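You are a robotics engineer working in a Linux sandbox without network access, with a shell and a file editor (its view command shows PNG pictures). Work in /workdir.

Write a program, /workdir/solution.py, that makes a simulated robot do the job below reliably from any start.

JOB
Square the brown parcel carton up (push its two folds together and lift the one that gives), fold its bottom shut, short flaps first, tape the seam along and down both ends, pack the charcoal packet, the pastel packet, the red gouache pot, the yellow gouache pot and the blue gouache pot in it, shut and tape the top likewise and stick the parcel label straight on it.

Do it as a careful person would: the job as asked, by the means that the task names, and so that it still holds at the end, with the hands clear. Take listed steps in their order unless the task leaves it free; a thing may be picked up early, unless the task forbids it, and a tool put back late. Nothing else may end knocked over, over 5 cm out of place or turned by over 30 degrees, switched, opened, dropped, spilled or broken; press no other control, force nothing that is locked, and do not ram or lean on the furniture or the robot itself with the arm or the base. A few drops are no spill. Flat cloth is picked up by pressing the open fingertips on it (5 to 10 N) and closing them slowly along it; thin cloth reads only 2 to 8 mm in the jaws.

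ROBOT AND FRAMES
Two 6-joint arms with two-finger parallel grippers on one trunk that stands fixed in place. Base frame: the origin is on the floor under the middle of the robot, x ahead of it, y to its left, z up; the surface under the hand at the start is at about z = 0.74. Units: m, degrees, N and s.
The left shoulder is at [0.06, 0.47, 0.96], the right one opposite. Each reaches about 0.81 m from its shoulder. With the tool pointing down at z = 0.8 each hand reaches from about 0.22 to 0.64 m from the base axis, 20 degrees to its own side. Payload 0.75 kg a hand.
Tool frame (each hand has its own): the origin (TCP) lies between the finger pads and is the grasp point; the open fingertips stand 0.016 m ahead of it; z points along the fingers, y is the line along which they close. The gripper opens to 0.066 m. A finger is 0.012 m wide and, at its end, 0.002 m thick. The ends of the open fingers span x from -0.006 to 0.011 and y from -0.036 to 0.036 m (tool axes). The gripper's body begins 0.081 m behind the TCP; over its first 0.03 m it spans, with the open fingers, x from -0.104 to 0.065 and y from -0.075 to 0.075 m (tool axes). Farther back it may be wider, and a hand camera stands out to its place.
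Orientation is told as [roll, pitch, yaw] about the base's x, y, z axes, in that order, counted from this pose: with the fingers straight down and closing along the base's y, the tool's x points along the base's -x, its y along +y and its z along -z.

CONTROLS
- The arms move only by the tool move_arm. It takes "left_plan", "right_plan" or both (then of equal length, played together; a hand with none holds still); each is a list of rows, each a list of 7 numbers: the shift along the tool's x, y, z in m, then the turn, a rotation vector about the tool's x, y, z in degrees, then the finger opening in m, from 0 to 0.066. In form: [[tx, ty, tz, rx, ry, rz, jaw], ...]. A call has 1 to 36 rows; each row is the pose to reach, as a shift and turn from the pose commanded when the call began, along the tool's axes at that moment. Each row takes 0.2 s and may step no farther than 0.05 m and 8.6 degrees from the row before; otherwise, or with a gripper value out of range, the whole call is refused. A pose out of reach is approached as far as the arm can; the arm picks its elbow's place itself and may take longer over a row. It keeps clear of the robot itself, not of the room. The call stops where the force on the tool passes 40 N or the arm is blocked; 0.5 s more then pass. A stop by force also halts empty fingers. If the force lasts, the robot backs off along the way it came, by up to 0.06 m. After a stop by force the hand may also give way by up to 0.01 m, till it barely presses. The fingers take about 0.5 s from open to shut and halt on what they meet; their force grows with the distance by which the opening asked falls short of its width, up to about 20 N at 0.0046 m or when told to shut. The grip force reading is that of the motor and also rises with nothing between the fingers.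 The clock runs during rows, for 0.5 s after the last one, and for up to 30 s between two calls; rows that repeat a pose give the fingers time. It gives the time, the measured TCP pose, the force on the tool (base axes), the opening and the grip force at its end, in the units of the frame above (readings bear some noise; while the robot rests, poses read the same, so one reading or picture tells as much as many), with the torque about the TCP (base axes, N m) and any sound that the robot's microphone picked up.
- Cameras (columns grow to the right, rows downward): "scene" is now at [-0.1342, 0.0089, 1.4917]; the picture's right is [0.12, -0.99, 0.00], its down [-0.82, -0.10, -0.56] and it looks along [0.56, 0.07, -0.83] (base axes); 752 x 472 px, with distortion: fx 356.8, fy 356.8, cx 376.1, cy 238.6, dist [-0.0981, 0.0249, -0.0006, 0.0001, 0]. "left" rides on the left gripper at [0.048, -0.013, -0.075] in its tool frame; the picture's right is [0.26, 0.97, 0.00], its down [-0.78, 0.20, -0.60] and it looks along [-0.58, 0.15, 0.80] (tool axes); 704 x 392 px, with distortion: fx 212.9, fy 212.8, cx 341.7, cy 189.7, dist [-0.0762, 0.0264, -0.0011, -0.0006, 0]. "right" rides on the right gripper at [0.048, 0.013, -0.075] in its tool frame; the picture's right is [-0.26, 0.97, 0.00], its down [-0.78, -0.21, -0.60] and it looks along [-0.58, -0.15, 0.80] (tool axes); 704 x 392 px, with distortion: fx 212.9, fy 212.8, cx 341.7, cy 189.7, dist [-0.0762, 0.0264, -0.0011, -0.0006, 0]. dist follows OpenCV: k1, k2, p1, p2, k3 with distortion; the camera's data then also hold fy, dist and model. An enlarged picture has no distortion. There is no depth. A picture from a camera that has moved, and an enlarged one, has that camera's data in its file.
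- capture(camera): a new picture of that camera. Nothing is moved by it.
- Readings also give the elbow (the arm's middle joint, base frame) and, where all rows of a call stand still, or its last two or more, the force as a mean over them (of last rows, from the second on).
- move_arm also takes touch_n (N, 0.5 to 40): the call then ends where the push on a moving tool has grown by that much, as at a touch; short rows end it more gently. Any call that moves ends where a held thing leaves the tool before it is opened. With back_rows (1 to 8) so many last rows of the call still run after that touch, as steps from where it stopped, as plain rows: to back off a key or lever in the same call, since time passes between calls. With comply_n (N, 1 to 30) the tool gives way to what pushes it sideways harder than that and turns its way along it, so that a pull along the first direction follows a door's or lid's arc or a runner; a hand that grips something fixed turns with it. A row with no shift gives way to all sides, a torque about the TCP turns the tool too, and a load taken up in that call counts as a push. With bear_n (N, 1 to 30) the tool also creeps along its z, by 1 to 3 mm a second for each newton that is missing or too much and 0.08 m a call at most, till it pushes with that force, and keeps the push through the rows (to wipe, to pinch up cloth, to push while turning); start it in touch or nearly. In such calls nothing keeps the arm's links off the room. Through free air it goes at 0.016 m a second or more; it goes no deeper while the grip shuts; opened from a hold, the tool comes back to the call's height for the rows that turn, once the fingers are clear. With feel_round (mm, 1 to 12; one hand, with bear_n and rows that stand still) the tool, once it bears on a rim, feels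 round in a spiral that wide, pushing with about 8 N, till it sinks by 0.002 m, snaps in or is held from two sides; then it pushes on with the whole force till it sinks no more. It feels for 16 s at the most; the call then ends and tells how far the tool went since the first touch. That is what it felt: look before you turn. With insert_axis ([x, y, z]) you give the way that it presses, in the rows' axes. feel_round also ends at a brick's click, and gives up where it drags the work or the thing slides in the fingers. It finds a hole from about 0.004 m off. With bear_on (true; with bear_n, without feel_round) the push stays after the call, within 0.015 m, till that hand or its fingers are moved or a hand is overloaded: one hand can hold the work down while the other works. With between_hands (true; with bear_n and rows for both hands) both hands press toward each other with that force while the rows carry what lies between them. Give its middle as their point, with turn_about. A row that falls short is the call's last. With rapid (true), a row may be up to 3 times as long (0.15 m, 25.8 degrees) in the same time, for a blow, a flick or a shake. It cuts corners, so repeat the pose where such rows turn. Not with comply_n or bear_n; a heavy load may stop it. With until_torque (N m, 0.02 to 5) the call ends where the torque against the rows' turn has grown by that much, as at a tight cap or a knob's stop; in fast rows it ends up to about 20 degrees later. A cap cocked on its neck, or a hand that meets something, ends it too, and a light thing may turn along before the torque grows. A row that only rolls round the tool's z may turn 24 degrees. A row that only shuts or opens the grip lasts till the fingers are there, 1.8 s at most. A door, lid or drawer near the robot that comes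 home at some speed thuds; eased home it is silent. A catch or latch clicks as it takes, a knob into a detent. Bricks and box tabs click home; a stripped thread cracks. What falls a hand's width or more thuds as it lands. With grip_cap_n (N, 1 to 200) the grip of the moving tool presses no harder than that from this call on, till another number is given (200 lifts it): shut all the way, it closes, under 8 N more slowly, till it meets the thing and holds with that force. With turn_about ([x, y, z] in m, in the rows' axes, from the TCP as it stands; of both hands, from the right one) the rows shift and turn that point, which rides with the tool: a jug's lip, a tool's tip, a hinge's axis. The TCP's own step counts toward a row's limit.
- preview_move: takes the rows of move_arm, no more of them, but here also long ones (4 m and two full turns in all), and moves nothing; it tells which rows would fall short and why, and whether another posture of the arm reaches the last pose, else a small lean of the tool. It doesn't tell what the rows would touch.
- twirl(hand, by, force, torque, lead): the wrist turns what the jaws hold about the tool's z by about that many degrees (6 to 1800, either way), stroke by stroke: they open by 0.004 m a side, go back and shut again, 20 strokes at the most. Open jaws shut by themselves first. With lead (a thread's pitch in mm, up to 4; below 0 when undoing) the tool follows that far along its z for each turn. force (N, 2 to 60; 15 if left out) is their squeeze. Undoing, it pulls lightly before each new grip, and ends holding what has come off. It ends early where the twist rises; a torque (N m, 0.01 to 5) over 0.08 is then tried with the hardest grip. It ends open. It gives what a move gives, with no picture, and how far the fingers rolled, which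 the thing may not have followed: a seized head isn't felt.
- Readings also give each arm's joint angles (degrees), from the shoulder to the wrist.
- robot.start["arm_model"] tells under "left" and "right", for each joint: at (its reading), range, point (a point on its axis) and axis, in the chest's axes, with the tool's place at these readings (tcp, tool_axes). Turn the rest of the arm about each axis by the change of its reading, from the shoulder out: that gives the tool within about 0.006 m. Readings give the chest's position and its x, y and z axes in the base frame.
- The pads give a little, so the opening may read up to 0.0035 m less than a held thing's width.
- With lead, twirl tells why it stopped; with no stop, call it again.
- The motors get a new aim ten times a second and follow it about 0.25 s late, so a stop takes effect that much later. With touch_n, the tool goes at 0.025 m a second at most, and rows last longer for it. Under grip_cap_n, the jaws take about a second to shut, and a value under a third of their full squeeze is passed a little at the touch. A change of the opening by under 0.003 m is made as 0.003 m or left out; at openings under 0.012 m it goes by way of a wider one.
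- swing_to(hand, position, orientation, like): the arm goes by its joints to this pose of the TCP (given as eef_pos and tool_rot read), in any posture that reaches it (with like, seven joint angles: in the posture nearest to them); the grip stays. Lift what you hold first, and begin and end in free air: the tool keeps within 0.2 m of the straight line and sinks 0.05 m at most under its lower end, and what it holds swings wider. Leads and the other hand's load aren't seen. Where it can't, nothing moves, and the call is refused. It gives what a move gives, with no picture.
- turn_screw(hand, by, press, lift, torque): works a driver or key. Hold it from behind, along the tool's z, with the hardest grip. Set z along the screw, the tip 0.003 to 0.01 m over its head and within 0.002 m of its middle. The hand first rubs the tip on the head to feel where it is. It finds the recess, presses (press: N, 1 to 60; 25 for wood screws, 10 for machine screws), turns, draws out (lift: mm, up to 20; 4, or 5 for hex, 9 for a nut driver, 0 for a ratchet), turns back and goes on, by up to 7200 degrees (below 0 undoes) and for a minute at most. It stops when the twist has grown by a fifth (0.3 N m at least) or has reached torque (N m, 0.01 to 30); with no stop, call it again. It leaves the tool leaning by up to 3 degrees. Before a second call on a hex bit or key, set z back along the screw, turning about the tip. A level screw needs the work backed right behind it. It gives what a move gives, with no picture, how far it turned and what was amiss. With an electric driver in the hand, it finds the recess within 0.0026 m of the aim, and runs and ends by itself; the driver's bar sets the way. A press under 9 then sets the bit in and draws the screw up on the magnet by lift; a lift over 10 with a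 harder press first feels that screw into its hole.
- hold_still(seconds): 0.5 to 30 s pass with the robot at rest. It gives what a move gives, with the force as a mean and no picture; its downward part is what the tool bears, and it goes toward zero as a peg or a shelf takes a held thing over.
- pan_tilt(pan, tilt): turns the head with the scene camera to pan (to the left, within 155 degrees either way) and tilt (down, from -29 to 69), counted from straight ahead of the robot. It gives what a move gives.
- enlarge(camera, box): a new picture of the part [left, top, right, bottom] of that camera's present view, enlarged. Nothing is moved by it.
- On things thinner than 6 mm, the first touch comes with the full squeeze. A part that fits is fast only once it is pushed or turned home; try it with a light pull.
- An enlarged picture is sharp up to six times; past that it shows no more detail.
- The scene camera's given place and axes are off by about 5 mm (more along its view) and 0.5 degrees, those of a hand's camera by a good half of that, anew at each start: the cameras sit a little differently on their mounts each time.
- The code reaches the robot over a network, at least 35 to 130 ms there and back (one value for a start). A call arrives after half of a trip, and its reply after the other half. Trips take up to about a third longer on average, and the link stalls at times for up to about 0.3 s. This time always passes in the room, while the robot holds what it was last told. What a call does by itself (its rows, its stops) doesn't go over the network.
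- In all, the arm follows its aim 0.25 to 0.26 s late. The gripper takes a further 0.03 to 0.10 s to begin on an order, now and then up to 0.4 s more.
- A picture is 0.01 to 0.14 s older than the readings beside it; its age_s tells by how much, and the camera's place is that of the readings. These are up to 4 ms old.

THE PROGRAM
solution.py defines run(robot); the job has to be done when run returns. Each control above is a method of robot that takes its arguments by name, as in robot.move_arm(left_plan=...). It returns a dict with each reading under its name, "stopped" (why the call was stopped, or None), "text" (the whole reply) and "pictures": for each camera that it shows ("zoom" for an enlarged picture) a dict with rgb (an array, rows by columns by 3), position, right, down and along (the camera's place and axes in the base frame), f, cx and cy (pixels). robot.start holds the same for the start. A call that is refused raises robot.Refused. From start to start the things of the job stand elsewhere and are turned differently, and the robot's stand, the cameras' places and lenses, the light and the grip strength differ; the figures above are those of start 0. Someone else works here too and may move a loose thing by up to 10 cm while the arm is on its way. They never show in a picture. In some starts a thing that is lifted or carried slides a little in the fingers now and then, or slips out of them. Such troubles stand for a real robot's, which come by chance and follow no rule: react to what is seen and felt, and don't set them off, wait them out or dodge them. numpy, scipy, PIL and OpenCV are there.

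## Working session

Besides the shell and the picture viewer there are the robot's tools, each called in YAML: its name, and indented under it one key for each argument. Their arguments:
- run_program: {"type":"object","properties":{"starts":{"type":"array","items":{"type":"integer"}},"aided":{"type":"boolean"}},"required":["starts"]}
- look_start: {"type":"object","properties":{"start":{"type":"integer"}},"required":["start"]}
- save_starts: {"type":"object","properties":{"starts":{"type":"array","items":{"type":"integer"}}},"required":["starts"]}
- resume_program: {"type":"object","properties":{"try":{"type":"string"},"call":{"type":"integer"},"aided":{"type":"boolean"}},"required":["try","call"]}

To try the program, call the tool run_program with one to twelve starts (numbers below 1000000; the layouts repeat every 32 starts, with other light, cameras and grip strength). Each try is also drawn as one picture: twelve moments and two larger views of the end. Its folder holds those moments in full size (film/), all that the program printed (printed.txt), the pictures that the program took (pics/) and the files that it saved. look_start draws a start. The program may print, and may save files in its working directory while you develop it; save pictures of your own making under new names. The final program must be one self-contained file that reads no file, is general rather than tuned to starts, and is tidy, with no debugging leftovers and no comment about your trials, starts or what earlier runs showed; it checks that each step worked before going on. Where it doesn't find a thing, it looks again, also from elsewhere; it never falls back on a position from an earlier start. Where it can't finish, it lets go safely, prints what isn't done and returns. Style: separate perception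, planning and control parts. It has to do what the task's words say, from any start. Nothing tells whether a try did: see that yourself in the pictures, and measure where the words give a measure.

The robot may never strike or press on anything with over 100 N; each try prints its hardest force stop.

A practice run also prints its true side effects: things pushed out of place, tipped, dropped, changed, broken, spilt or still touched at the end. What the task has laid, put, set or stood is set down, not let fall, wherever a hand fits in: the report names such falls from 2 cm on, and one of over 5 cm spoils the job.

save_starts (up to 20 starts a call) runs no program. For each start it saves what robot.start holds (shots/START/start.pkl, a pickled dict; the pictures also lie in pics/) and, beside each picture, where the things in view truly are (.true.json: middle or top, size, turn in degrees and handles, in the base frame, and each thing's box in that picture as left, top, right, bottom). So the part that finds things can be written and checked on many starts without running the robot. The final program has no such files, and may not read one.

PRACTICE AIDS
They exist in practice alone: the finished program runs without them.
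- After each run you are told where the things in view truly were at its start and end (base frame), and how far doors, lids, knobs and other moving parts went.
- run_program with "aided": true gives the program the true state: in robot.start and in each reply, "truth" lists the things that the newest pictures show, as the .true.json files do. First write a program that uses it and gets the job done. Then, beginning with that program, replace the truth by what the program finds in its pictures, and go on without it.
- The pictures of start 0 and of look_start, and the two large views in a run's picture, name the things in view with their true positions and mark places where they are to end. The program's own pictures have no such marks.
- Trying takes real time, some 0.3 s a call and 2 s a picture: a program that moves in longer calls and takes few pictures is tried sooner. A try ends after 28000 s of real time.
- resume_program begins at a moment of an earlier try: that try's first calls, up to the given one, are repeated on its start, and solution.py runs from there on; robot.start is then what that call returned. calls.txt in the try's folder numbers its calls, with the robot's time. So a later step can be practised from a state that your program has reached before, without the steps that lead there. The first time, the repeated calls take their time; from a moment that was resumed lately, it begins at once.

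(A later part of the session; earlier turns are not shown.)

run_program:
  starts: [1,15,32,35,38,40,41,42,43,44]
  aided: true

```text
start 1: the program ran to its end; ended at 1315 s after 630 calls; force stops 0; side effects: none; picture: runs/068_start1/film.png
truly, at the start (base frame, m): brown parcel carton middle [0.402, 0.136, 0.742], turned -91.0 degrees; charcoal packet middle [0.321, 0.366, 0.76], turned 102.0 degrees; brown parcel carton inside top [0.358, 0.137, 0.828], turned -91.0 degrees; pastel packet middle [0.404, 0.384, 0.759], turned 102.0 degrees; red gouache pot middle [0.556, 0.462, 0.774], turned 102.0 degrees; yellow gouache pot middle [0.575, 0.374, 0.774], turned 102.0 degrees; blue gouache pot middle [0.492, 0.403, 0.774], turned 102.0 degrees; parcel label middle [0.46, -0.404, 0.815], turned -91.0 degrees; brown parcel carton back wall middle [0.4, -0.034, 0.752], turned to 178.0 degrees (shut 90.0, open 0.0); brown parcel carton back bottom flap middle [0.306, -0.032, 0.752], turned to 0.0 degrees (shut 90.0, open 0.0); brown parcel carton back top flap middle [0.493, -0.035, 0.752], turned to 0.0 degrees (shut 90.0, open 0.0); brown parcel carton front bottom flap middle [0.308, 0.138, 0.742], turned to 0.0 degrees (shut 90.0, open 0.0); brown parcel carton left bottom flap middle [0.313, 0.173, 0.749], turned to 0.0 degrees (shut 90.0, open 0.0); brown parcel carton left wall middle [0.403, 0.171, 0.749], turned to 2.0 degrees (shut 90.0, open 0.0); red tape gun middle [0.376, -0.222, 0.769], turned 3.0 degrees; brown parcel carton front top flap middle [0.496, 0.135, 0.742], turned to 0.0 degrees (shut 90.0, open 0.0)
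truly, at the end (base frame, m): brown parcel carton middle [0.434, -0.005, 0.792], turned -104.0 degrees; charcoal packet middle [0.372, 0.073, 0.759], turned 164.0 degrees; brown parcel carton inside top [0.35, 0.017, 0.748], turned -104.0 degrees; pastel packet middle [0.341, -0.03, 0.758], turned 165.0 degrees; red gouache pot middle [0.405, 0.007, 0.769], turned 88.0 degrees; yellow gouache pot middle [0.302, 0.031, 0.77], turned 90.0 degrees; blue gouache pot middle [0.354, 0.018, 0.769], turned 88.0 degrees; parcel label middle [0.389, 0.0, 0.845], turned -14.0 degrees; parcel goods board middle [0.443, 0.392, 0.744], turned 102.0 degrees; brown parcel carton left top flap middle [0.368, 0.095, 0.839], turned to 90.2 degrees (shut 90.0, open 0.0); brown parcel carton left wall middle [0.38, 0.136, 0.792], turned to 91.1 degrees (shut 90.0, open 0.0); brown parcel carton right top flap middle [0.332, -0.059, 0.835], turned to 95.3 degrees (shut 90.0, open 0.0); red tape gun middle [0.375, -0.224, 0.769], turned 4.0 degrees; brown parcel carton right wall middle [0.32, -0.1, 0.792], turned to 91.1 degrees (shut 90.0, open 0.0); label feeder middle [0.486, -0.405, 0.777], turned -91.0 degrees; brown parcel carton front top flap middle [0.392, 0.006, 0.843], turned to 90.3 degrees (shut 90.0, open 0.0)
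truly, parts that move: brown parcel carton back wall turns from 90 (shut) to 0 (open) degrees: 178 at the start, 45 to 178 on the way, 88.9 at the end; brown parcel carton back bottom flap turns from 90 (shut) to 0 (open) degrees: 0 at the start, 0 to 90.4 on the way, 90 at the end; brown parcel carton back top flap turns from 90 (shut) to 0 (open) degrees: 0 at the start, -55.6 to 90.4 on the way, 90.1 at the end; brown parcel carton front bottom flap turns from 90 (shut) to 0 (open) degrees: 0 at the start, 0 to 90.4 on the way, 90 at the end; brown parcel carton left bottom flap turns from 90 (shut) to 0 (open) degrees: 0 at the start, -8.8 to 154.6 on the way, 89.7 at the end; brown parcel carton left wall turns from 90 (shut) to 0 (open) degrees: 2 at the start, 2 to 135 on the way, 91.1 at the end; brown parcel carton front top flap turns from 90 (shut) to 0 (open) degrees: 0 at the start, -59.7 to 90.4 on the way, 90.3 at the end; brown parcel carton left top flap turns from 90 (shut) to 0 (open) degrees: 0 at the start, -6.8 to 141.5 on the way, 90.2 at the end

start 15: the program ran to its end; ended at 1315 s after 622 calls; force stops 0; side effects: none; picture: runs/068_start15/film.png
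truly, at the start (base frame, m): brown parcel carton middle [0.406, 0.094, 0.742], turned -101.0 degrees; charcoal packet middle [0.558, 0.364, 0.76], turned -109.0 degrees; brown parcel carton inside top [0.362, 0.103, 0.828], turned -101.0 degrees; pastel packet middle [0.477, 0.391, 0.759], turned -109.0 degrees; red gouache pot middle [0.307, 0.401, 0.774], turned -109.0 degrees; yellow gouache pot middle [0.336, 0.486, 0.774], turned -109.0 degrees; blue gouache pot middle [0.392, 0.42, 0.774], turned -109.0 degrees; parcel label middle [0.418, -0.487, 0.815], turned -74.0 degrees; brown parcel carton back wall middle [0.375, -0.073, 0.752], turned to 178.0 degrees (shut 90.0, open 0.0); brown parcel carton back bottom flap middle [0.283, -0.056, 0.752], turned to 0.0 degrees (shut 90.0, open 0.0); brown parcel carton front bottom flap middle [0.314, 0.112, 0.742], turned to 0.0 degrees (shut 90.0, open 0.0); brown parcel carton left wall middle [0.413, 0.129, 0.749], turned to 2.0 degrees (shut 90.0, open 0.0); brown parcel carton left bottom flap middle [0.324, 0.145, 0.749], turned to 0.0 degrees (shut 90.0, open 0.0); brown parcel carton back top flap middle [0.467, -0.09, 0.752], turned to 0.0 degrees (shut 90.0, open 0.0); brown parcel carton front top flap middle [0.498, 0.077, 0.742], turned to 0.0 degrees (shut 90.0, open 0.0); brown parcel carton left top flap middle [0.501, 0.112, 0.749], turned to 0.0 degrees (shut 90.0, open 0.0)
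truly, at the end (base frame, m): brown parcel carton middle [0.432, -0.004, 0.792], turned -104.0 degrees; charcoal packet middle [0.364, 0.073, 0.759], turned 169.0 degrees; brown parcel carton inside top [0.348, 0.018, 0.748], turned -104.0 degrees; pastel packet middle [0.339, -0.029, 0.758], turned 168.0 degrees; red gouache pot middle [0.402, 0.007, 0.769], turned -122.0 degrees; yellow gouache pot middle [0.298, 0.031, 0.769], turned -123.0 degrees; blue gouache pot middle [0.35, 0.02, 0.769], turned -123.0 degrees; parcel label middle [0.388, -0.004, 0.845], turned -14.0 degrees; parcel goods board middle [0.44, 0.404, 0.744], turned -109.0 degrees; brown parcel carton left top flap middle [0.367, 0.096, 0.839], turned to 90.0 degrees (shut 90.0, open 0.0); brown parcel carton left wall middle [0.378, 0.138, 0.792], turned to 91.1 degrees (shut 90.0, open 0.0); brown parcel carton right top flap middle [0.33, -0.057, 0.839], turned to 90.0 degrees (shut 90.0, open 0.0); red tape gun middle [0.403, -0.282, 0.769], turned -3.0 degrees; brown parcel carton right wall middle [0.318, -0.099, 0.792], turned to 91.1 degrees (shut 90.0, open 0.0); label feeder middle [0.443, -0.479, 0.777], turned -74.0 degrees; brown parcel carton front top flap middle [0.39, 0.007, 0.843], turned to 90.2 degrees (shut 90.0, open 0.0)
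truly, parts that move: brown parcel carton back wall turns from 90 (shut) to 0 (open) degrees: 178 at the start, 45 to 178 on the way, 88.9 at the end; brown parcel carton back bottom flap turns from 90 (shut) to 0 (open) degrees: 0 at the start, 0 to 90.4 on the way, 90 at the end; brown parcel carton front bottom flap turns from 90 (shut) to 0 (open) degrees: 0 at the start, 0 to 90.4 on the way, 90 at the end; brown parcel carton left wall turns from 90 (shut) to 0 (open) degrees: 2 at the start, 2 to 135 on the way, 91.1 at the end; brown parcel carton left bottom flap turns from 90 (shut) to 0 (open) degrees: 0 at the start, -8.2 to 156.7 on the way, 89.7 at the end; brown parcel carton back top flap turns from 90 (shut) to 0 (open) degrees: 0 at the start, -56.5 to 90.3 on the way, 90 at the end; brown parcel carton front top flap turns from 90 (shut) to 0 (open) degrees: 0 at the start, -58.1 to 90.3 on the way, 90.2 at the end; brown parcel carton left top flap turns from 90 (shut) to 0 (open) degrees: 0 at the start, -8.5 to 141.6 on the way, 90 at the end

start 32: the program ran to its end; ended at 1384 s after 676 calls; force stops 0; side effects: none; picture: runs/068_start32/film.png
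truly, at the start (base frame, m): brown parcel carton middle [0.34, 0.088, 0.742], turned -90.0 degrees; charcoal packet middle [0.259, 0.335, 0.76], turned 120.0 degrees; brown parcel carton inside top [0.295, 0.088, 0.828], turned -90.0 degrees; pastel packet middle [0.333, 0.378, 0.759], turned 120.0 degrees; red gouache pot middle [0.453, 0.499, 0.774], turned 120.0 degrees; yellow gouache pot middle [0.498, 0.422, 0.774], turned 120.0 degrees; blue gouache pot middle [0.41, 0.423, 0.774], turned 120.0 degrees; parcel label middle [0.384, -0.462, 0.815], turned -90.0 degrees; brown parcel carton back wall middle [0.34, -0.082, 0.752], turned to 178.0 degrees (shut 90.0, open 0.0); brown parcel carton back top flap middle [0.434, -0.082, 0.752], turned to 0.0 degrees (shut 90.0, open 0.0); brown parcel carton left wall middle [0.34, 0.123, 0.749], turned to 2.0 degrees (shut 90.0, open 0.0); brown parcel carton back bottom flap middle [0.246, -0.082, 0.752], turned to 0.0 degrees (shut 90.0, open 0.0); brown parcel carton front top flap middle [0.434, 0.088, 0.742], turned to 0.0 degrees (shut 90.0, open 0.0); parcel goods board middle [0.367, 0.398, 0.744], turned 120.0 degrees; brown parcel carton left top flap middle [0.43, 0.123, 0.749], turned to 0.0 degrees (shut 90.0, open 0.0); brown parcel carton front bottom flap middle [0.246, 0.088, 0.742], turned to 0.0 degrees (shut 90.0, open 0.0)
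truly, at the end (base frame, m): brown parcel carton middle [0.435, -0.006, 0.792], turned -104.0 degrees; charcoal packet middle [0.37, 0.07, 0.759], turned -17.0 degrees; brown parcel carton inside top [0.351, 0.015, 0.748], turned -104.0 degrees; pastel packet middle [0.337, -0.031, 0.758], turned 165.0 degrees; red gouache pot middle [0.402, 0.005, 0.769], turned 105.0 degrees; yellow gouache pot middle [0.304, 0.03, 0.77], turned 105.0 degrees; blue gouache pot middle [0.353, 0.019, 0.769], turned 106.0 degrees; parcel label middle [0.391, 0.001, 0.845], turned -14.0 degrees; parcel goods board middle [0.367, 0.398, 0.744], turned 120.0 degrees; red tape gun middle [0.354, -0.303, 0.769], turned 2.0 degrees; brown parcel carton left top flap middle [0.369, 0.094, 0.839], turned to 90.0 degrees (shut 90.0, open 0.0); brown parcel carton right top flap middle [0.333, -0.06, 0.839], turned to 90.0 degrees (shut 90.0, open 0.0); brown parcel carton left wall middle [0.38, 0.135, 0.792], turned to 91.1 degrees (shut 90.0, open 0.0); brown parcel carton right wall middle [0.322, -0.101, 0.792], turned to 91.1 degrees (shut 90.0, open 0.0); label feeder middle [0.41, -0.462, 0.777], turned -90.0 degrees; brown parcel carton front top flap middle [0.393, 0.005, 0.843], turned to 90.2 degrees (shut 90.0, open 0.0)
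truly, parts that move: brown parcel carton back wall turns from 90 (shut) to 0 (open) degrees: 178 at the start, 45 to 178 on the way, 88.9 at the end; brown parcel carton back top flap turns from 90 (shut) to 0 (open) degrees: 0 at the start, -54.8 to 90.3 on the way, 90 at the end; brown parcel carton left wall turns from 90 (shut) to 0 (open) degrees: 2 at the start, 2 to 135 on the way, 91.1 at the end; brown parcel carton back bottom flap turns from 90 (shut) to 0 (open) degrees: 0 at the start, 0 to 90.4 on the way, 90 at the end; brown parcel carton front top flap turns from 90 (shut) to 0 (open) degrees: 0 at the start, -56.4 to 90.3 on the way, 90.2 at the end; brown parcel carton left top flap turns from 90 (shut) to 0 (open) degrees: 0 at the start, -8.5 to 141.5 on the way, 90 at the end; brown parcel carton front bottom flap turns from 90 (shut) to 0 (open) degrees: 0 at the start, 0 to 90.4 on the way, 90 at the end; brown parcel carton left bottom flap turns from 90 (shut) to 0 (open) degrees: 0 at the start, -8.8 to 156.3 on the way, 89.7 at the end

start 35: the program ran to its end; ended at 1314 s after 626 calls; force stops 0; side effects: none; picture: runs/068_start35/film.png
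truly, at the start (base frame, m): brown parcel carton middle [0.348, 0.133, 0.742], turned -85.0 degrees; charcoal packet middle [0.249, 0.374, 0.76], turned 102.0 degrees; brown parcel carton inside top [0.304, 0.129, 0.828], turned -85.0 degrees; pastel packet middle [0.332, 0.392, 0.759], turned 102.0 degrees; red gouache pot middle [0.484, 0.471, 0.774], turned 102.0 degrees; yellow gouache pot middle [0.503, 0.383, 0.774], turned 102.0 degrees; blue gouache pot middle [0.42, 0.411, 0.774], turned 102.0 degrees; parcel label middle [0.423, -0.481, 0.815], turned -74.0 degrees; brown parcel carton back wall middle [0.363, -0.037, 0.752], turned to 178.0 degrees (shut 90.0, open 0.0); brown parcel carton back bottom flap middle [0.269, -0.045, 0.752], turned to 0.0 degrees (shut 90.0, open 0.0); brown parcel carton back top flap middle [0.456, -0.028, 0.752], turned to 0.0 degrees (shut 90.0, open 0.0); brown parcel carton left wall middle [0.345, 0.168, 0.749], turned to 2.0 degrees (shut 90.0, open 0.0); brown parcel carton front bottom flap middle [0.254, 0.124, 0.742], turned to 0.0 degrees (shut 90.0, open 0.0); brown parcel carton front top flap middle [0.441, 0.141, 0.742], turned to 0.0 degrees (shut 90.0, open 0.0); brown parcel carton left bottom flap middle [0.255, 0.16, 0.749], turned to 0.0 degrees (shut 90.0, open 0.0); brown parcel carton left top flap middle [0.434, 0.176, 0.749], turned to 0.0 degrees (shut 90.0, open 0.0)
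truly, at the end (base frame, m): brown parcel carton middle [0.436, -0.005, 0.792], turned -104.0 degrees; charcoal packet middle [0.366, 0.07, 0.759], turned 167.0 degrees; brown parcel carton inside top [0.352, 0.016, 0.748], turned -104.0 degrees; pastel packet middle [0.342, -0.03, 0.758], turned 167.0 degrees; red gouache pot middle [0.407, 0.006, 0.769], turned 89.0 degrees; blue gouache pot middle [0.356, 0.016, 0.769], turned 89.0 degrees; parcel label middle [0.391, 0.003, 0.845], turned -14.0 degrees; parcel goods board middle [0.371, 0.4, 0.744], turned 102.0 degrees; red tape gun middle [0.35, -0.302, 0.769], turned 6.0 degrees; brown parcel carton left top flap middle [0.37, 0.094, 0.839], turned to 90.0 degrees (shut 90.0, open 0.0); brown parcel carton right top flap middle [0.334, -0.059, 0.839], turned to 90.0 degrees (shut 90.0, open 0.0); brown parcel carton left wall middle [0.381, 0.136, 0.792], turned to 91.1 degrees (shut 90.0, open 0.0); brown parcel carton right wall middle [0.323, -0.101, 0.792], turned to 91.1 degrees (shut 90.0, open 0.0); label feeder middle [0.449, -0.473, 0.777], turned -74.0 degrees; brown parcel carton front top flap middle [0.394, 0.005, 0.843], turned to 90.2 degrees (shut 90.0, open 0.0); brown parcel carton back top flap middle [0.31, 0.03, 0.843], turned to 90.1 degrees (shut 90.0, open 0.0)
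truly, parts that move: brown parcel carton back wall turns from 90 (shut) to 0 (open) degrees: 178 at the start, 45 to 178 on the way, 88.9 at the end; brown parcel carton back bottom flap turns from 90 (shut) to 0 (open) degrees: 0 at the start, 0 to 90.4 on the way, 90 at the end; brown parcel carton back top flap turns from 90 (shut) to 0 (open) degrees: 0 at the start, -55.5 to 90.3 on the way, 90.1 at the end; brown parcel carton left wall turns from 90 (shut) to 0 (open) degrees: 2 at the start, 2 to 135 on the way, 91.1 at the end; brown parcel carton front bottom flap turns from 90 (shut) to 0 (open) degrees: 0 at the start, 0 to 90.4 on the way, 90 at the end; brown parcel carton front top flap turns from 90 (shut) to 0 (open) degrees: 0 at the start, -59.4 to 90.3 on the way, 90.2 at the end; brown parcel carton left bottom flap turns from 90 (shut) to 0 (open) degrees: 0 at the start, -8.6 to 157.2 on the way, 89.7 at the end; brown parcel carton left top flap turns from 90 (shut) to 0 (open) degrees: 0 at the start, -8.4 to 141.5 on the way, 90 at the end

start 38: the program ran to its end; ended at 1379 s after 625 calls; force stops 0; side effects: none; picture: runs/068_start38/film.png
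truly, at the start (base frame, m): brown parcel carton middle [0.37, 0.084, 0.742], turned -67.0 degrees; charcoal packet middle [0.494, 0.353, 0.76], turned -87.0 degrees; brown parcel carton inside top [0.329, 0.067, 0.828], turned -67.0 degrees; pastel packet middle [0.409, 0.348, 0.759], turned -87.0 degrees; red gouache pot middle [0.246, 0.295, 0.774], turned -87.0 degrees; yellow gouache pot middle [0.242, 0.385, 0.774], turned -87.0 degrees; blue gouache pot middle [0.319, 0.344, 0.774], turned -87.0 degrees; parcel label middle [0.413, -0.478, 0.815], turned -77.0 degrees; brown parcel carton back bottom flap middle [0.351, -0.109, 0.752], turned to 0.0 degrees (shut 90.0, open 0.0); brown parcel carton front bottom flap middle [0.284, 0.047, 0.742], turned to 0.0 degrees (shut 90.0, open 0.0); brown parcel carton back wall middle [0.437, -0.072, 0.752], turned to 178.0 degrees (shut 90.0, open 0.0); brown parcel carton left bottom flap middle [0.273, 0.081, 0.749], turned to 0.0 degrees (shut 90.0, open 0.0); brown parcel carton left wall middle [0.356, 0.117, 0.749], turned to 2.0 degrees (shut 90.0, open 0.0); brown parcel carton back top flap middle [0.523, -0.035, 0.752], turned to 0.0 degrees (shut 90.0, open 0.0); brown parcel carton front top flap middle [0.456, 0.121, 0.742], turned to 0.0 degrees (shut 90.0, open 0.0); brown parcel carton left top flap middle [0.439, 0.152, 0.749], turned to 0.0 degrees (shut 90.0, open 0.0)
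truly, at the end (base frame, m): brown parcel carton middle [0.437, -0.01, 0.792], turned -105.0 degrees; charcoal packet middle [0.367, 0.068, 0.759], turned -13.0 degrees; brown parcel carton inside top [0.353, 0.013, 0.748], turned -105.0 degrees; pastel packet middle [0.342, -0.037, 0.758], turned -15.0 degrees; red gouache pot middle [0.409, 0.001, 0.769], turned 29.0 degrees; yellow gouache pot middle [0.304, 0.027, 0.77], turned -102.0 degrees; blue gouache pot middle [0.357, 0.013, 0.769], turned -101.0 degrees; parcel label middle [0.391, -0.004, 0.845], turned -15.0 degrees; parcel goods board middle [0.369, 0.347, 0.744], turned -87.0 degrees; brown parcel carton left top flap middle [0.373, 0.091, 0.839], turned to 89.9 degrees (shut 90.0, open 0.0); red tape gun middle [0.359, -0.286, 0.769], turned -3.0 degrees; brown parcel carton left wall middle [0.385, 0.132, 0.792], turned to 91.0 degrees (shut 90.0, open 0.0); brown parcel carton right top flap middle [0.334, -0.062, 0.839], turned to 89.9 degrees (shut 90.0, open 0.0); brown parcel carton right wall middle [0.322, -0.103, 0.792], turned to 91.0 degrees (shut 90.0, open 0.0); label feeder middle [0.438, -0.472, 0.777], turned -77.0 degrees; brown parcel carton back top flap middle [0.312, 0.027, 0.843], turned to 90.0 degrees (shut 90.0, open 0.0)
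truly, parts that move: brown parcel carton back bottom flap turns from 90 (shut) to 0 (open) degrees: 0 at the start, 0 to 90.4 on the way, 90 at the end; brown parcel carton front bottom flap turns from 90 (shut) to 0 (open) degrees: 0 at the start, 0 to 90.4 on the way, 90 at the end; brown parcel carton back wall turns from 90 (shut) to 0 (open) degrees: 178 at the start, 45 to 178 on the way, 89 at the end; brown parcel carton left bottom flap turns from 90 (shut) to 0 (open) degrees: 0 at the start, -8.6 to 157.8 on the way, 89.7 at the end; brown parcel carton left wall turns from 90 (shut) to 0 (open) degrees: 2 at the start, 2 to 135 on the way, 91 at the end; brown parcel carton back top flap turns from 90 (shut) to 0 (open) degrees: 0 at the start, -56.7 to 90.3 on the way, 90 at the end; brown parcel carton front top flap turns from 90 (shut) to 0 (open) degrees: 0 at the start, -56.4 to 90.3 on the way, 90.2 at the end; brown parcel carton left top flap turns from 90 (shut) to 0 (open) degrees: 0 at the start, -8.5 to 141.5 on the way, 89.9 at the end

start 40: the program ran to its end; ended at 400 s after 162 calls; force stops 0; side effects: wj carton back bottom is still touched; wj carton front bottom is still touched; wj gun is still touched; picture: runs/068_start40/film.png
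truly, at the start (base frame, m): brown parcel carton middle [0.381, 0.14, 0.742], turned -88.0 degrees; charcoal packet middle [0.545, 0.393, 0.76], turned -84.0 degrees; brown parcel carton inside top [0.336, 0.138, 0.828], turned -88.0 degrees; pastel packet middle [0.46, 0.384, 0.759], turned -84.0 degrees; red gouache pot middle [0.301, 0.322, 0.774], turned -84.0 degrees; yellow gouache pot middle [0.292, 0.412, 0.774], turned -84.0 degrees; blue gouache pot middle [0.371, 0.375, 0.774], turned -84.0 degrees; parcel label middle [0.423, -0.427, 0.815], turned -94.0 degrees; brown parcel carton back bottom flap middle [0.293, -0.033, 0.752], turned to 0.0 degrees (shut 90.0, open 0.0); brown parcel carton back wall middle [0.387, -0.03, 0.752], turned to 178.0 degrees (shut 90.0, open 0.0); brown parcel carton front bottom flap middle [0.287, 0.137, 0.742], turned to 0.0 degrees (shut 90.0, open 0.0); brown parcel carton left bottom flap middle [0.29, 0.172, 0.749], turned to 0.0 degrees (shut 90.0, open 0.0); parcel goods board middle [0.421, 0.38, 0.744], turned -84.0 degrees; brown parcel carton left wall middle [0.38, 0.175, 0.749], turned to 2.0 degrees (shut 90.0, open 0.0); brown parcel carton back top flap middle [0.481, -0.027, 0.752], turned to 0.0 degrees (shut 90.0, open 0.0); brown parcel carton front top flap middle [0.475, 0.143, 0.742], turned to 0.0 degrees (shut 90.0, open 0.0)
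truly, at the end (base frame, m): brown parcel carton middle [0.326, -0.122, 0.876], turned -16.0 degrees; charcoal packet middle [0.545, 0.393, 0.76], turned -84.0 degrees; brown parcel carton inside top [0.35, -0.038, 0.921], turned -16.0 degrees; pastel packet middle [0.46, 0.384, 0.759], turned -84.0 degrees; red gouache pot middle [0.301, 0.322, 0.774], turned -84.0 degrees; yellow gouache pot middle [0.292, 0.412, 0.774], turned -84.0 degrees; blue gouache pot middle [0.371, 0.375, 0.774], turned -84.0 degrees; parcel label middle [0.423, -0.427, 0.815], turned -94.0 degrees; brown parcel carton left bottom flap middle [0.278, -0.019, 0.919], turned to 95.4 degrees (shut 90.0, open 0.0); brown parcel carton back bottom flap middle [0.369, 0.002, 0.927], turned to 90.4 degrees (shut 90.0, open 0.0); brown parcel carton front bottom flap middle [0.338, -0.08, 0.927], turned to 90.4 degrees (shut 90.0, open 0.0); red tape gun middle [0.489, -0.255, 1.059], turned 105.0 degrees; brown parcel carton left wall middle [0.237, -0.005, 0.876], turned to 87.7 degrees (shut 90.0, open 0.0); brown parcel carton back wall middle [0.381, 0.043, 0.876], turned to 92.3 degrees (shut 90.0, open 0.0); brown parcel carton right bottom flap middle [0.43, -0.06, 0.92], turned to 94.7 degrees (shut 90.0, open 0.0); brown parcel carton left top flap middle [0.237, -0.005, 0.787], turned to -0.0 degrees (shut 90.0, open 0.0)
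truly, parts that move: brown parcel carton back bottom flap turns from 90 (shut) to 0 (open) degrees: 0 at the start, 0 to 90.5 on the way, 90.4 at the end; brown parcel carton back wall turns from 90 (shut) to 0 (open) degrees: 178 at the start, 45 to 178 on the way, 92.3 at the end; brown parcel carton front bottom flap turns from 90 (shut) to 0 (open) degrees: 0 at the start, 0 to 90.5 on the way, 90.4 at the end; brown parcel carton left bottom flap turns from 90 (shut) to 0 (open) degrees: 0 at the start, -8.4 to 157 on the way, 95.4 at the end; brown parcel carton left wall turns from 90 (shut) to 0 (open) degrees: 2 at the start, 2 to 135 on the way, 87.7 at the end; brown parcel carton back top flap turns from 90 (shut) to 0 (open) degrees: 0 at the start, -2.1 to 1.6 on the way, -2.1 at the end; brown parcel carton front top flap turns from 90 (shut) to 0 (open) degrees: 0 at the start, 0 to 4.1 on the way, 4.1 at the end; brown parcel carton left top flap turns from 90 (shut) to 0 (open) degrees: 0 at the start, 0 to 0 on the way, -0 at the end

start 41: the program ran to its end; ended at 1464 s after 660 calls; force stops 0; side effects: none; picture: runs/068_start41/film.png
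truly, at the start (base frame, m): brown parcel carton middle [0.339, 0.106, 0.742], turned -90.0 degrees; charcoal packet middle [0.316, 0.402, 0.76], turned 75.0 degrees; brown parcel carton inside top [0.294, 0.106, 0.828], turned -90.0 degrees; pastel packet middle [0.398, 0.38, 0.759], turned 75.0 degrees; red gouache pot middle [0.569, 0.38, 0.774], turned 75.0 degrees; yellow gouache pot middle [0.545, 0.293, 0.774], turned 75.0 degrees; blue gouache pot middle [0.485, 0.356, 0.774], turned 75.0 degrees; parcel label middle [0.482, -0.475, 0.815], turned -80.0 degrees; brown parcel carton back wall middle [0.339, -0.064, 0.752], turned to 178.0 degrees (shut 90.0, open 0.0); brown parcel carton back top flap middle [0.433, -0.064, 0.752], turned to 0.0 degrees (shut 90.0, open 0.0); brown parcel carton back bottom flap middle [0.245, -0.064, 0.752], turned to 0.0 degrees (shut 90.0, open 0.0); brown parcel carton front top flap middle [0.433, 0.106, 0.742], turned to 0.0 degrees (shut 90.0, open 0.0); brown parcel carton left wall middle [0.339, 0.141, 0.749], turned to 2.0 degrees (shut 90.0, open 0.0); brown parcel carton front bottom flap middle [0.245, 0.105, 0.742], turned to 0.0 degrees (shut 90.0, open 0.0); brown parcel carton left top flap middle [0.429, 0.141, 0.749], turned to 0.0 degrees (shut 90.0, open 0.0); brown parcel carton left bottom flap middle [0.249, 0.141, 0.749], turned to 0.0 degrees (shut 90.0, open 0.0)
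truly, at the end (base frame, m): brown parcel carton middle [0.433, -0.006, 0.792], turned -104.0 degrees; charcoal packet middle [0.362, 0.071, 0.759], turned -12.0 degrees; brown parcel carton inside top [0.349, 0.016, 0.748], turned -104.0 degrees; pastel packet middle [0.332, -0.031, 0.758], turned -14.0 degrees; red gouache pot middle [0.398, 0.006, 0.77], turned 40.0 degrees; yellow gouache pot middle [0.297, 0.031, 0.769], turned 59.0 degrees; blue gouache pot middle [0.347, 0.016, 0.769], turned 43.0 degrees; parcel label middle [0.392, 0.003, 0.845], turned -14.0 degrees; parcel goods board middle [0.437, 0.369, 0.744], turned 75.0 degrees; brown parcel carton left top flap middle [0.369, 0.094, 0.839], turned to 89.9 degrees (shut 90.0, open 0.0); brown parcel carton left wall middle [0.38, 0.136, 0.792], turned to 91.1 degrees (shut 90.0, open 0.0); brown parcel carton right top flap middle [0.331, -0.059, 0.839], turned to 89.9 degrees (shut 90.0, open 0.0); red tape gun middle [0.405, -0.285, 0.769], turned 4.0 degrees; brown parcel carton right wall middle [0.319, -0.1, 0.792], turned to 91.1 degrees (shut 90.0, open 0.0); brown parcel carton front top flap middle [0.392, 0.005, 0.843], turned to 90.2 degrees (shut 90.0, open 0.0); brown parcel carton back top flap middle [0.308, 0.03, 0.843], turned to 90.0 degrees (shut 90.0, open 0.0)
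truly, parts that move: brown parcel carton back wall turns from 90 (shut) to 0 (open) degrees: 178 at the start, 45 to 178 on the way, 88.9 at the end; brown parcel carton back top flap turns from 90 (shut) to 0 (open) degrees: 0 at the start, -56.3 to 90.3 on the way, 90 at the end; brown parcel carton back bottom flap turns from 90 (shut) to 0 (open) degrees: 0 at the start, -2.7 to 90.4 on the way, 90 at the end; brown parcel carton front top flap turns from 90 (shut) to 0 (open) degrees: 0 at the start, -57.3 to 90.3 on the way, 90.2 at the end; brown parcel carton left wall turns from 90 (shut) to 0 (open) degrees: 2 at the start, 2 to 135 on the way, 91.1 at the end; brown parcel carton front bottom flap turns from 90 (shut) to 0 (open) degrees: 0 at the start, 0 to 90.4 on the way, 90 at the end; brown parcel carton left top flap turns from 90 (shut) to 0 (open) degrees: 0 at the start, -8.4 to 141.5 on the way, 89.9 at the end; brown parcel carton left bottom flap turns from 90 (shut) to 0 (open) degrees: 0 at the start, -9.2 to 155.2 on the way, 89.7 at the end

start 42: the program ran to its end; ended at 1353 s after 651 calls; force stops 0; side effects: none; picture: runs/068_start42/film.png
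truly, at the start (base frame, m): brown parcel carton middle [0.408, 0.137, 0.742], turned -88.0 degrees; charcoal packet middle [0.544, 0.383, 0.76], turned -87.0 degrees; brown parcel carton inside top [0.364, 0.136, 0.828], turned -88.0 degrees; pastel packet middle [0.459, 0.379, 0.759], turned -87.0 degrees; red gouache pot middle [0.297, 0.325, 0.774], turned -87.0 degrees; yellow gouache pot middle [0.292, 0.415, 0.774], turned -87.0 degrees; blue gouache pot middle [0.369, 0.374, 0.774], turned -87.0 degrees; parcel label middle [0.424, -0.427, 0.815], turned -71.0 degrees; brown parcel carton back bottom flap middle [0.321, -0.036, 0.752], turned to 0.0 degrees (shut 90.0, open 0.0); brown parcel carton back wall middle [0.414, -0.033, 0.752], turned to 178.0 degrees (shut 90.0, open 0.0); brown parcel carton front bottom flap middle [0.315, 0.134, 0.742], turned to 0.0 degrees (shut 90.0, open 0.0); brown parcel carton back top flap middle [0.508, -0.029, 0.752], turned to 0.0 degrees (shut 90.0, open 0.0); brown parcel carton left bottom flap middle [0.317, 0.169, 0.749], turned to 0.0 degrees (shut 90.0, open 0.0); brown parcel carton left wall middle [0.407, 0.172, 0.749], turned to 2.0 degrees (shut 90.0, open 0.0); parcel goods board middle [0.419, 0.377, 0.744], turned -87.0 degrees; brown parcel carton front top flap middle [0.502, 0.141, 0.742], turned to 0.0 degrees (shut 90.0, open 0.0)
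truly, at the end (base frame, m): brown parcel carton middle [0.43, -0.007, 0.792], turned -105.0 degrees; charcoal packet middle [0.36, 0.07, 0.759], turned -17.0 degrees; brown parcel carton inside top [0.346, 0.015, 0.748], turned -105.0 degrees; pastel packet middle [0.333, -0.03, 0.758], turned -16.0 degrees; red gouache pot middle [0.402, 0.001, 0.769], turned -102.0 degrees; yellow gouache pot middle [0.301, 0.03, 0.769], turned -98.0 degrees; blue gouache pot middle [0.351, 0.016, 0.769], turned -102.0 degrees; parcel label middle [0.383, -0.003, 0.845], turned -12.0 degrees; parcel goods board middle [0.419, 0.377, 0.744], turned -87.0 degrees; brown parcel carton left top flap middle [0.366, 0.093, 0.839], turned to 90.8 degrees (shut 90.0, open 0.0); brown parcel carton left wall middle [0.377, 0.135, 0.792], turned to 91.1 degrees (shut 90.0, open 0.0); brown parcel carton right top flap middle [0.328, -0.06, 0.836], turned to 93.8 degrees (shut 90.0, open 0.0); red tape gun middle [0.401, -0.253, 0.769], turned 0.0 degrees; brown parcel carton right wall middle [0.316, -0.101, 0.792], turned to 91.1 degrees (shut 90.0, open 0.0); label feeder middle [0.448, -0.418, 0.777], turned -71.0 degrees; brown parcel carton front top flap middle [0.389, 0.004, 0.843], turned to 90.3 degrees (shut 90.0, open 0.0)
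truly, parts that move: brown parcel carton back bottom flap turns from 90 (shut) to 0 (open) degrees: 0 at the start, 0 to 90.4 on the way, 90 at the end; brown parcel carton back wall turns from 90 (shut) to 0 (open) degrees: 178 at the start, 45 to 178 on the way, 88.9 at the end; brown parcel carton front bottom flap turns from 90 (shut) to 0 (open) degrees: 0 at the start, 0 to 90.4 on the way, 90 at the end; brown parcel carton back top flap turns from 90 (shut) to 0 (open) degrees: 0 at the start, -56.5 to 90.4 on the way, 90.1 at the end; brown parcel carton left bottom flap turns from 90 (shut) to 0 (open) degrees: 0 at the start, -8.7 to 156.4 on the way, 89.7 at the end; brown parcel carton left wall turns from 90 (shut) to 0 (open) degrees: 2 at the start, 2 to 135 on the way, 91.1 at the end; brown parcel carton front top flap turns from 90 (shut) to 0 (open) degrees: 0 at the start, -57.9 to 90.4 on the way, 90.3 at the end; brown parcel carton left top flap turns from 90 (shut) to 0 (open) degrees: 0 at the start, -8.3 to 141.5 on the way, 90.8 at the end

start 43: the program ran to its end; ended at 667 s after 302 calls; force stops 0; side effects: none; picture: runs/068_start43/film.png
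truly, at the start (base frame, m): brown parcel carton middle [0.302, 0.139, 0.742], turned -84.0 degrees; charcoal packet middle [0.507, 0.371, 0.76], turned -91.0 degrees; brown parcel carton inside top [0.258, 0.134, 0.828], turned -84.0 degrees; pastel packet middle [0.422, 0.373, 0.759], turned -91.0 degrees; red gouache pot middle [0.256, 0.331, 0.774], turned -91.0 degrees; yellow gouache pot middle [0.258, 0.421, 0.774], turned -91.0 degrees; blue gouache pot middle [0.332, 0.375, 0.774], turned -91.0 degrees; parcel label middle [0.379, -0.482, 0.815], turned -71.0 degrees; brown parcel carton back wall middle [0.321, -0.03, 0.752], turned to 178.0 degrees (shut 90.0, open 0.0); brown parcel carton back bottom flap middle [0.227, -0.04, 0.752], turned to 0.0 degrees (shut 90.0, open 0.0); brown parcel carton front bottom flap middle [0.209, 0.129, 0.742], turned to 0.0 degrees (shut 90.0, open 0.0); brown parcel carton left wall middle [0.298, 0.174, 0.749], turned to 2.0 degrees (shut 90.0, open 0.0); brown parcel carton left bottom flap middle [0.209, 0.164, 0.749], turned to 0.0 degrees (shut 90.0, open 0.0); brown parcel carton back top flap middle [0.414, -0.019, 0.752], turned to 0.0 degrees (shut 90.0, open 0.0); brown parcel carton front top flap middle [0.395, 0.149, 0.742], turned to 0.0 degrees (shut 90.0, open 0.0); brown parcel carton left top flap middle [0.388, 0.184, 0.749], turned to 0.0 degrees (shut 90.0, open 0.0)
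truly, at the end (base frame, m): brown parcel carton middle [0.307, -0.155, 0.876], turned -26.0 degrees; charcoal packet middle [0.507, 0.371, 0.76], turned -91.0 degrees; brown parcel carton inside top [0.344, -0.077, 0.921], turned -26.0 degrees; pastel packet middle [0.422, 0.373, 0.759], turned -91.0 degrees; red gouache pot middle [0.256, 0.331, 0.774], turned -91.0 degrees; yellow gouache pot middle [0.258, 0.421, 0.774], turned -91.0 degrees; blue gouache pot middle [0.332, 0.375, 0.774], turned -91.0 degrees; parcel label middle [0.379, -0.482, 0.815], turned -71.0 degrees; label feeder middle [0.403, -0.473, 0.777], turned -71.0 degrees; red tape gun middle [0.376, -0.339, 0.769], turned 15.0 degrees; parcel goods board middle [0.382, 0.374, 0.744], turned -91.0 degrees; brown parcel carton front bottom flap middle [0.326, -0.116, 0.927], turned to 90.3 degrees (shut 90.0, open 0.0); brown parcel carton right bottom flap middle [0.414, -0.111, 0.92], turned to 93.9 degrees (shut 90.0, open 0.0); brown parcel carton right wall middle [0.453, -0.129, 0.876], turned to 90.6 degrees (shut 90.0, open 0.0)
truly, parts that move: brown parcel carton back wall turns from 90 (shut) to 0 (open) degrees: 178 at the start, 45 to 178 on the way, 89.4 at the end; brown parcel carton back bottom flap turns from 90 (shut) to 0 (open) degrees: 0 at the start, 0 to 90.5 on the way, 90.4 at the end; brown parcel carton front bottom flap turns from 90 (shut) to 0 (open) degrees: 0 at the start, 0 to 90.5 on the way, 90.3 at the end; brown parcel carton left wall turns from 90 (shut) to 0 (open) degrees: 2 at the start, 2 to 135 on the way, 90.6 at the end; brown parcel carton left bottom flap turns from 90 (shut) to 0 (open) degrees: 0 at the start, -9 to 154.5 on the way, 93.7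 at the end; brown parcel carton back top flap turns from 90 (shut) to 0 (open) degrees: 0 at the start, -1.6 to 2.7 on the way, -0.2 at the end; brown parcel carton front top flap turns from 90 (shut) to 0 (open) degrees: 0 at the start, 0 to 3.3 on the way, 0.9 at the end; brown parcel carton left top flap turns from 90 (shut) to 0 (open) degrees: 0 at the start, 0 to 0 on the way, -0 at the end

start 44: the program ran to its end; ended at 1409 s after 682 calls; force stops 0; side effects: none; picture: runs/068_start44/film.png
truly, at the start (base frame, m): brown parcel carton middle [0.392, 0.111, 0.742], turned -108.0 degrees; charcoal packet middle [0.323, 0.472, 0.76], turned 62.0 degrees; brown parcel carton inside top [0.349, 0.124, 0.828], turned -108.0 degrees; pastel packet middle [0.398, 0.432, 0.759], turned 62.0 degrees; red gouache pot middle [0.565, 0.393, 0.774], turned 62.0 degrees; yellow gouache pot middle [0.522, 0.314, 0.774], turned 62.0 degrees; blue gouache pot middle [0.477, 0.389, 0.774], turned 62.0 degrees; parcel label middle [0.467, -0.471, 0.815], turned -90.0 degrees; brown parcel carton back wall middle [0.34, -0.051, 0.752], turned to 178.0 degrees (shut 90.0, open 0.0); brown parcel carton back bottom flap middle [0.251, -0.023, 0.752], turned to 0.0 degrees (shut 90.0, open 0.0); brown parcel carton back top flap middle [0.43, -0.08, 0.752], turned to 0.0 degrees (shut 90.0, open 0.0); brown parcel carton left wall middle [0.402, 0.144, 0.749], turned to 2.0 degrees (shut 90.0, open 0.0); brown parcel carton front bottom flap middle [0.302, 0.139, 0.742], turned to 0.0 degrees (shut 90.0, open 0.0); brown parcel carton front top flap middle [0.481, 0.082, 0.742], turned to 0.0 degrees (shut 90.0, open 0.0); parcel goods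 board middle [0.433, 0.413, 0.744], turned 62.0 degrees; brown parcel carton left bottom flap middle [0.316, 0.171, 0.749], turned to 0.0 degrees (shut 90.0, open 0.0)
truly, at the end (base frame, m): brown parcel carton middle [0.434, -0.005, 0.792], turned -104.0 degrees; charcoal packet middle [0.361, 0.07, 0.759], turned -13.0 degrees; brown parcel carton inside top [0.35, 0.017, 0.748], turned -104.0 degrees; pastel packet middle [0.333, -0.036, 0.758], turned -15.0 degrees; red gouache pot middle [0.396, 0.004, 0.77], turned 46.0 degrees; blue gouache pot middle [0.345, 0.016, 0.769], turned 47.0 degrees; parcel label middle [0.396, 0.0, 0.845], turned -14.0 degrees; parcel goods board middle [0.433, 0.413, 0.744], turned 62.0 degrees; brown parcel carton left top flap middle [0.369, 0.095, 0.839], turned to 90.0 degrees (shut 90.0, open 0.0); brown parcel carton left wall middle [0.381, 0.136, 0.792], turned to 91.1 degrees (shut 90.0, open 0.0); red tape gun middle [0.378, -0.294, 0.769], turned 11.0 degrees; brown parcel carton right top flap middle [0.332, -0.058, 0.839], turned to 90.0 degrees (shut 90.0, open 0.0); brown parcel carton right wall middle [0.32, -0.1, 0.792], turned to 91.1 degrees (shut 90.0, open 0.0)
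truly, parts that move: brown parcel carton back wall turns from 90 (shut) to 0 (open) degrees: 178 at the start, 45 to 178 on the way, 88.9 at the end; brown parcel carton back bottom flap turns from 90 (shut) to 0 (open) degrees: 0 at the start, 0 to 90.4 on the way, 90 at the end; brown parcel carton back top flap turns from 90 (shut) to 0 (open) degrees: 0 at the start, -54.6 to 90.3 on the way, 90 at the end; brown parcel carton left wall turns from 90 (shut) to 0 (open) degrees: 2 at the start, 2 to 135 on the way, 91.1 at the end; brown parcel carton front bottom flap turns from 90 (shut) to 0 (open) degrees: 0 at the start, 0 to 90.4 on the way, 90 at the end; brown parcel carton front top flap turns from 90 (shut) to 0 (open) degrees: 0 at the start, -57.3 to 90.3 on the way, 90.2 at the end; brown parcel carton left bottom flap turns from 90 (shut) to 0 (open) degrees: 0 at the start, -8.3 to 155.2 on the way, 89.7 at the end; brown parcel carton left top flap turns from 90 (shut) to 0 (open) degrees: 0 at the start, -8.2 to 141.6 on the way, 90 at the end
```

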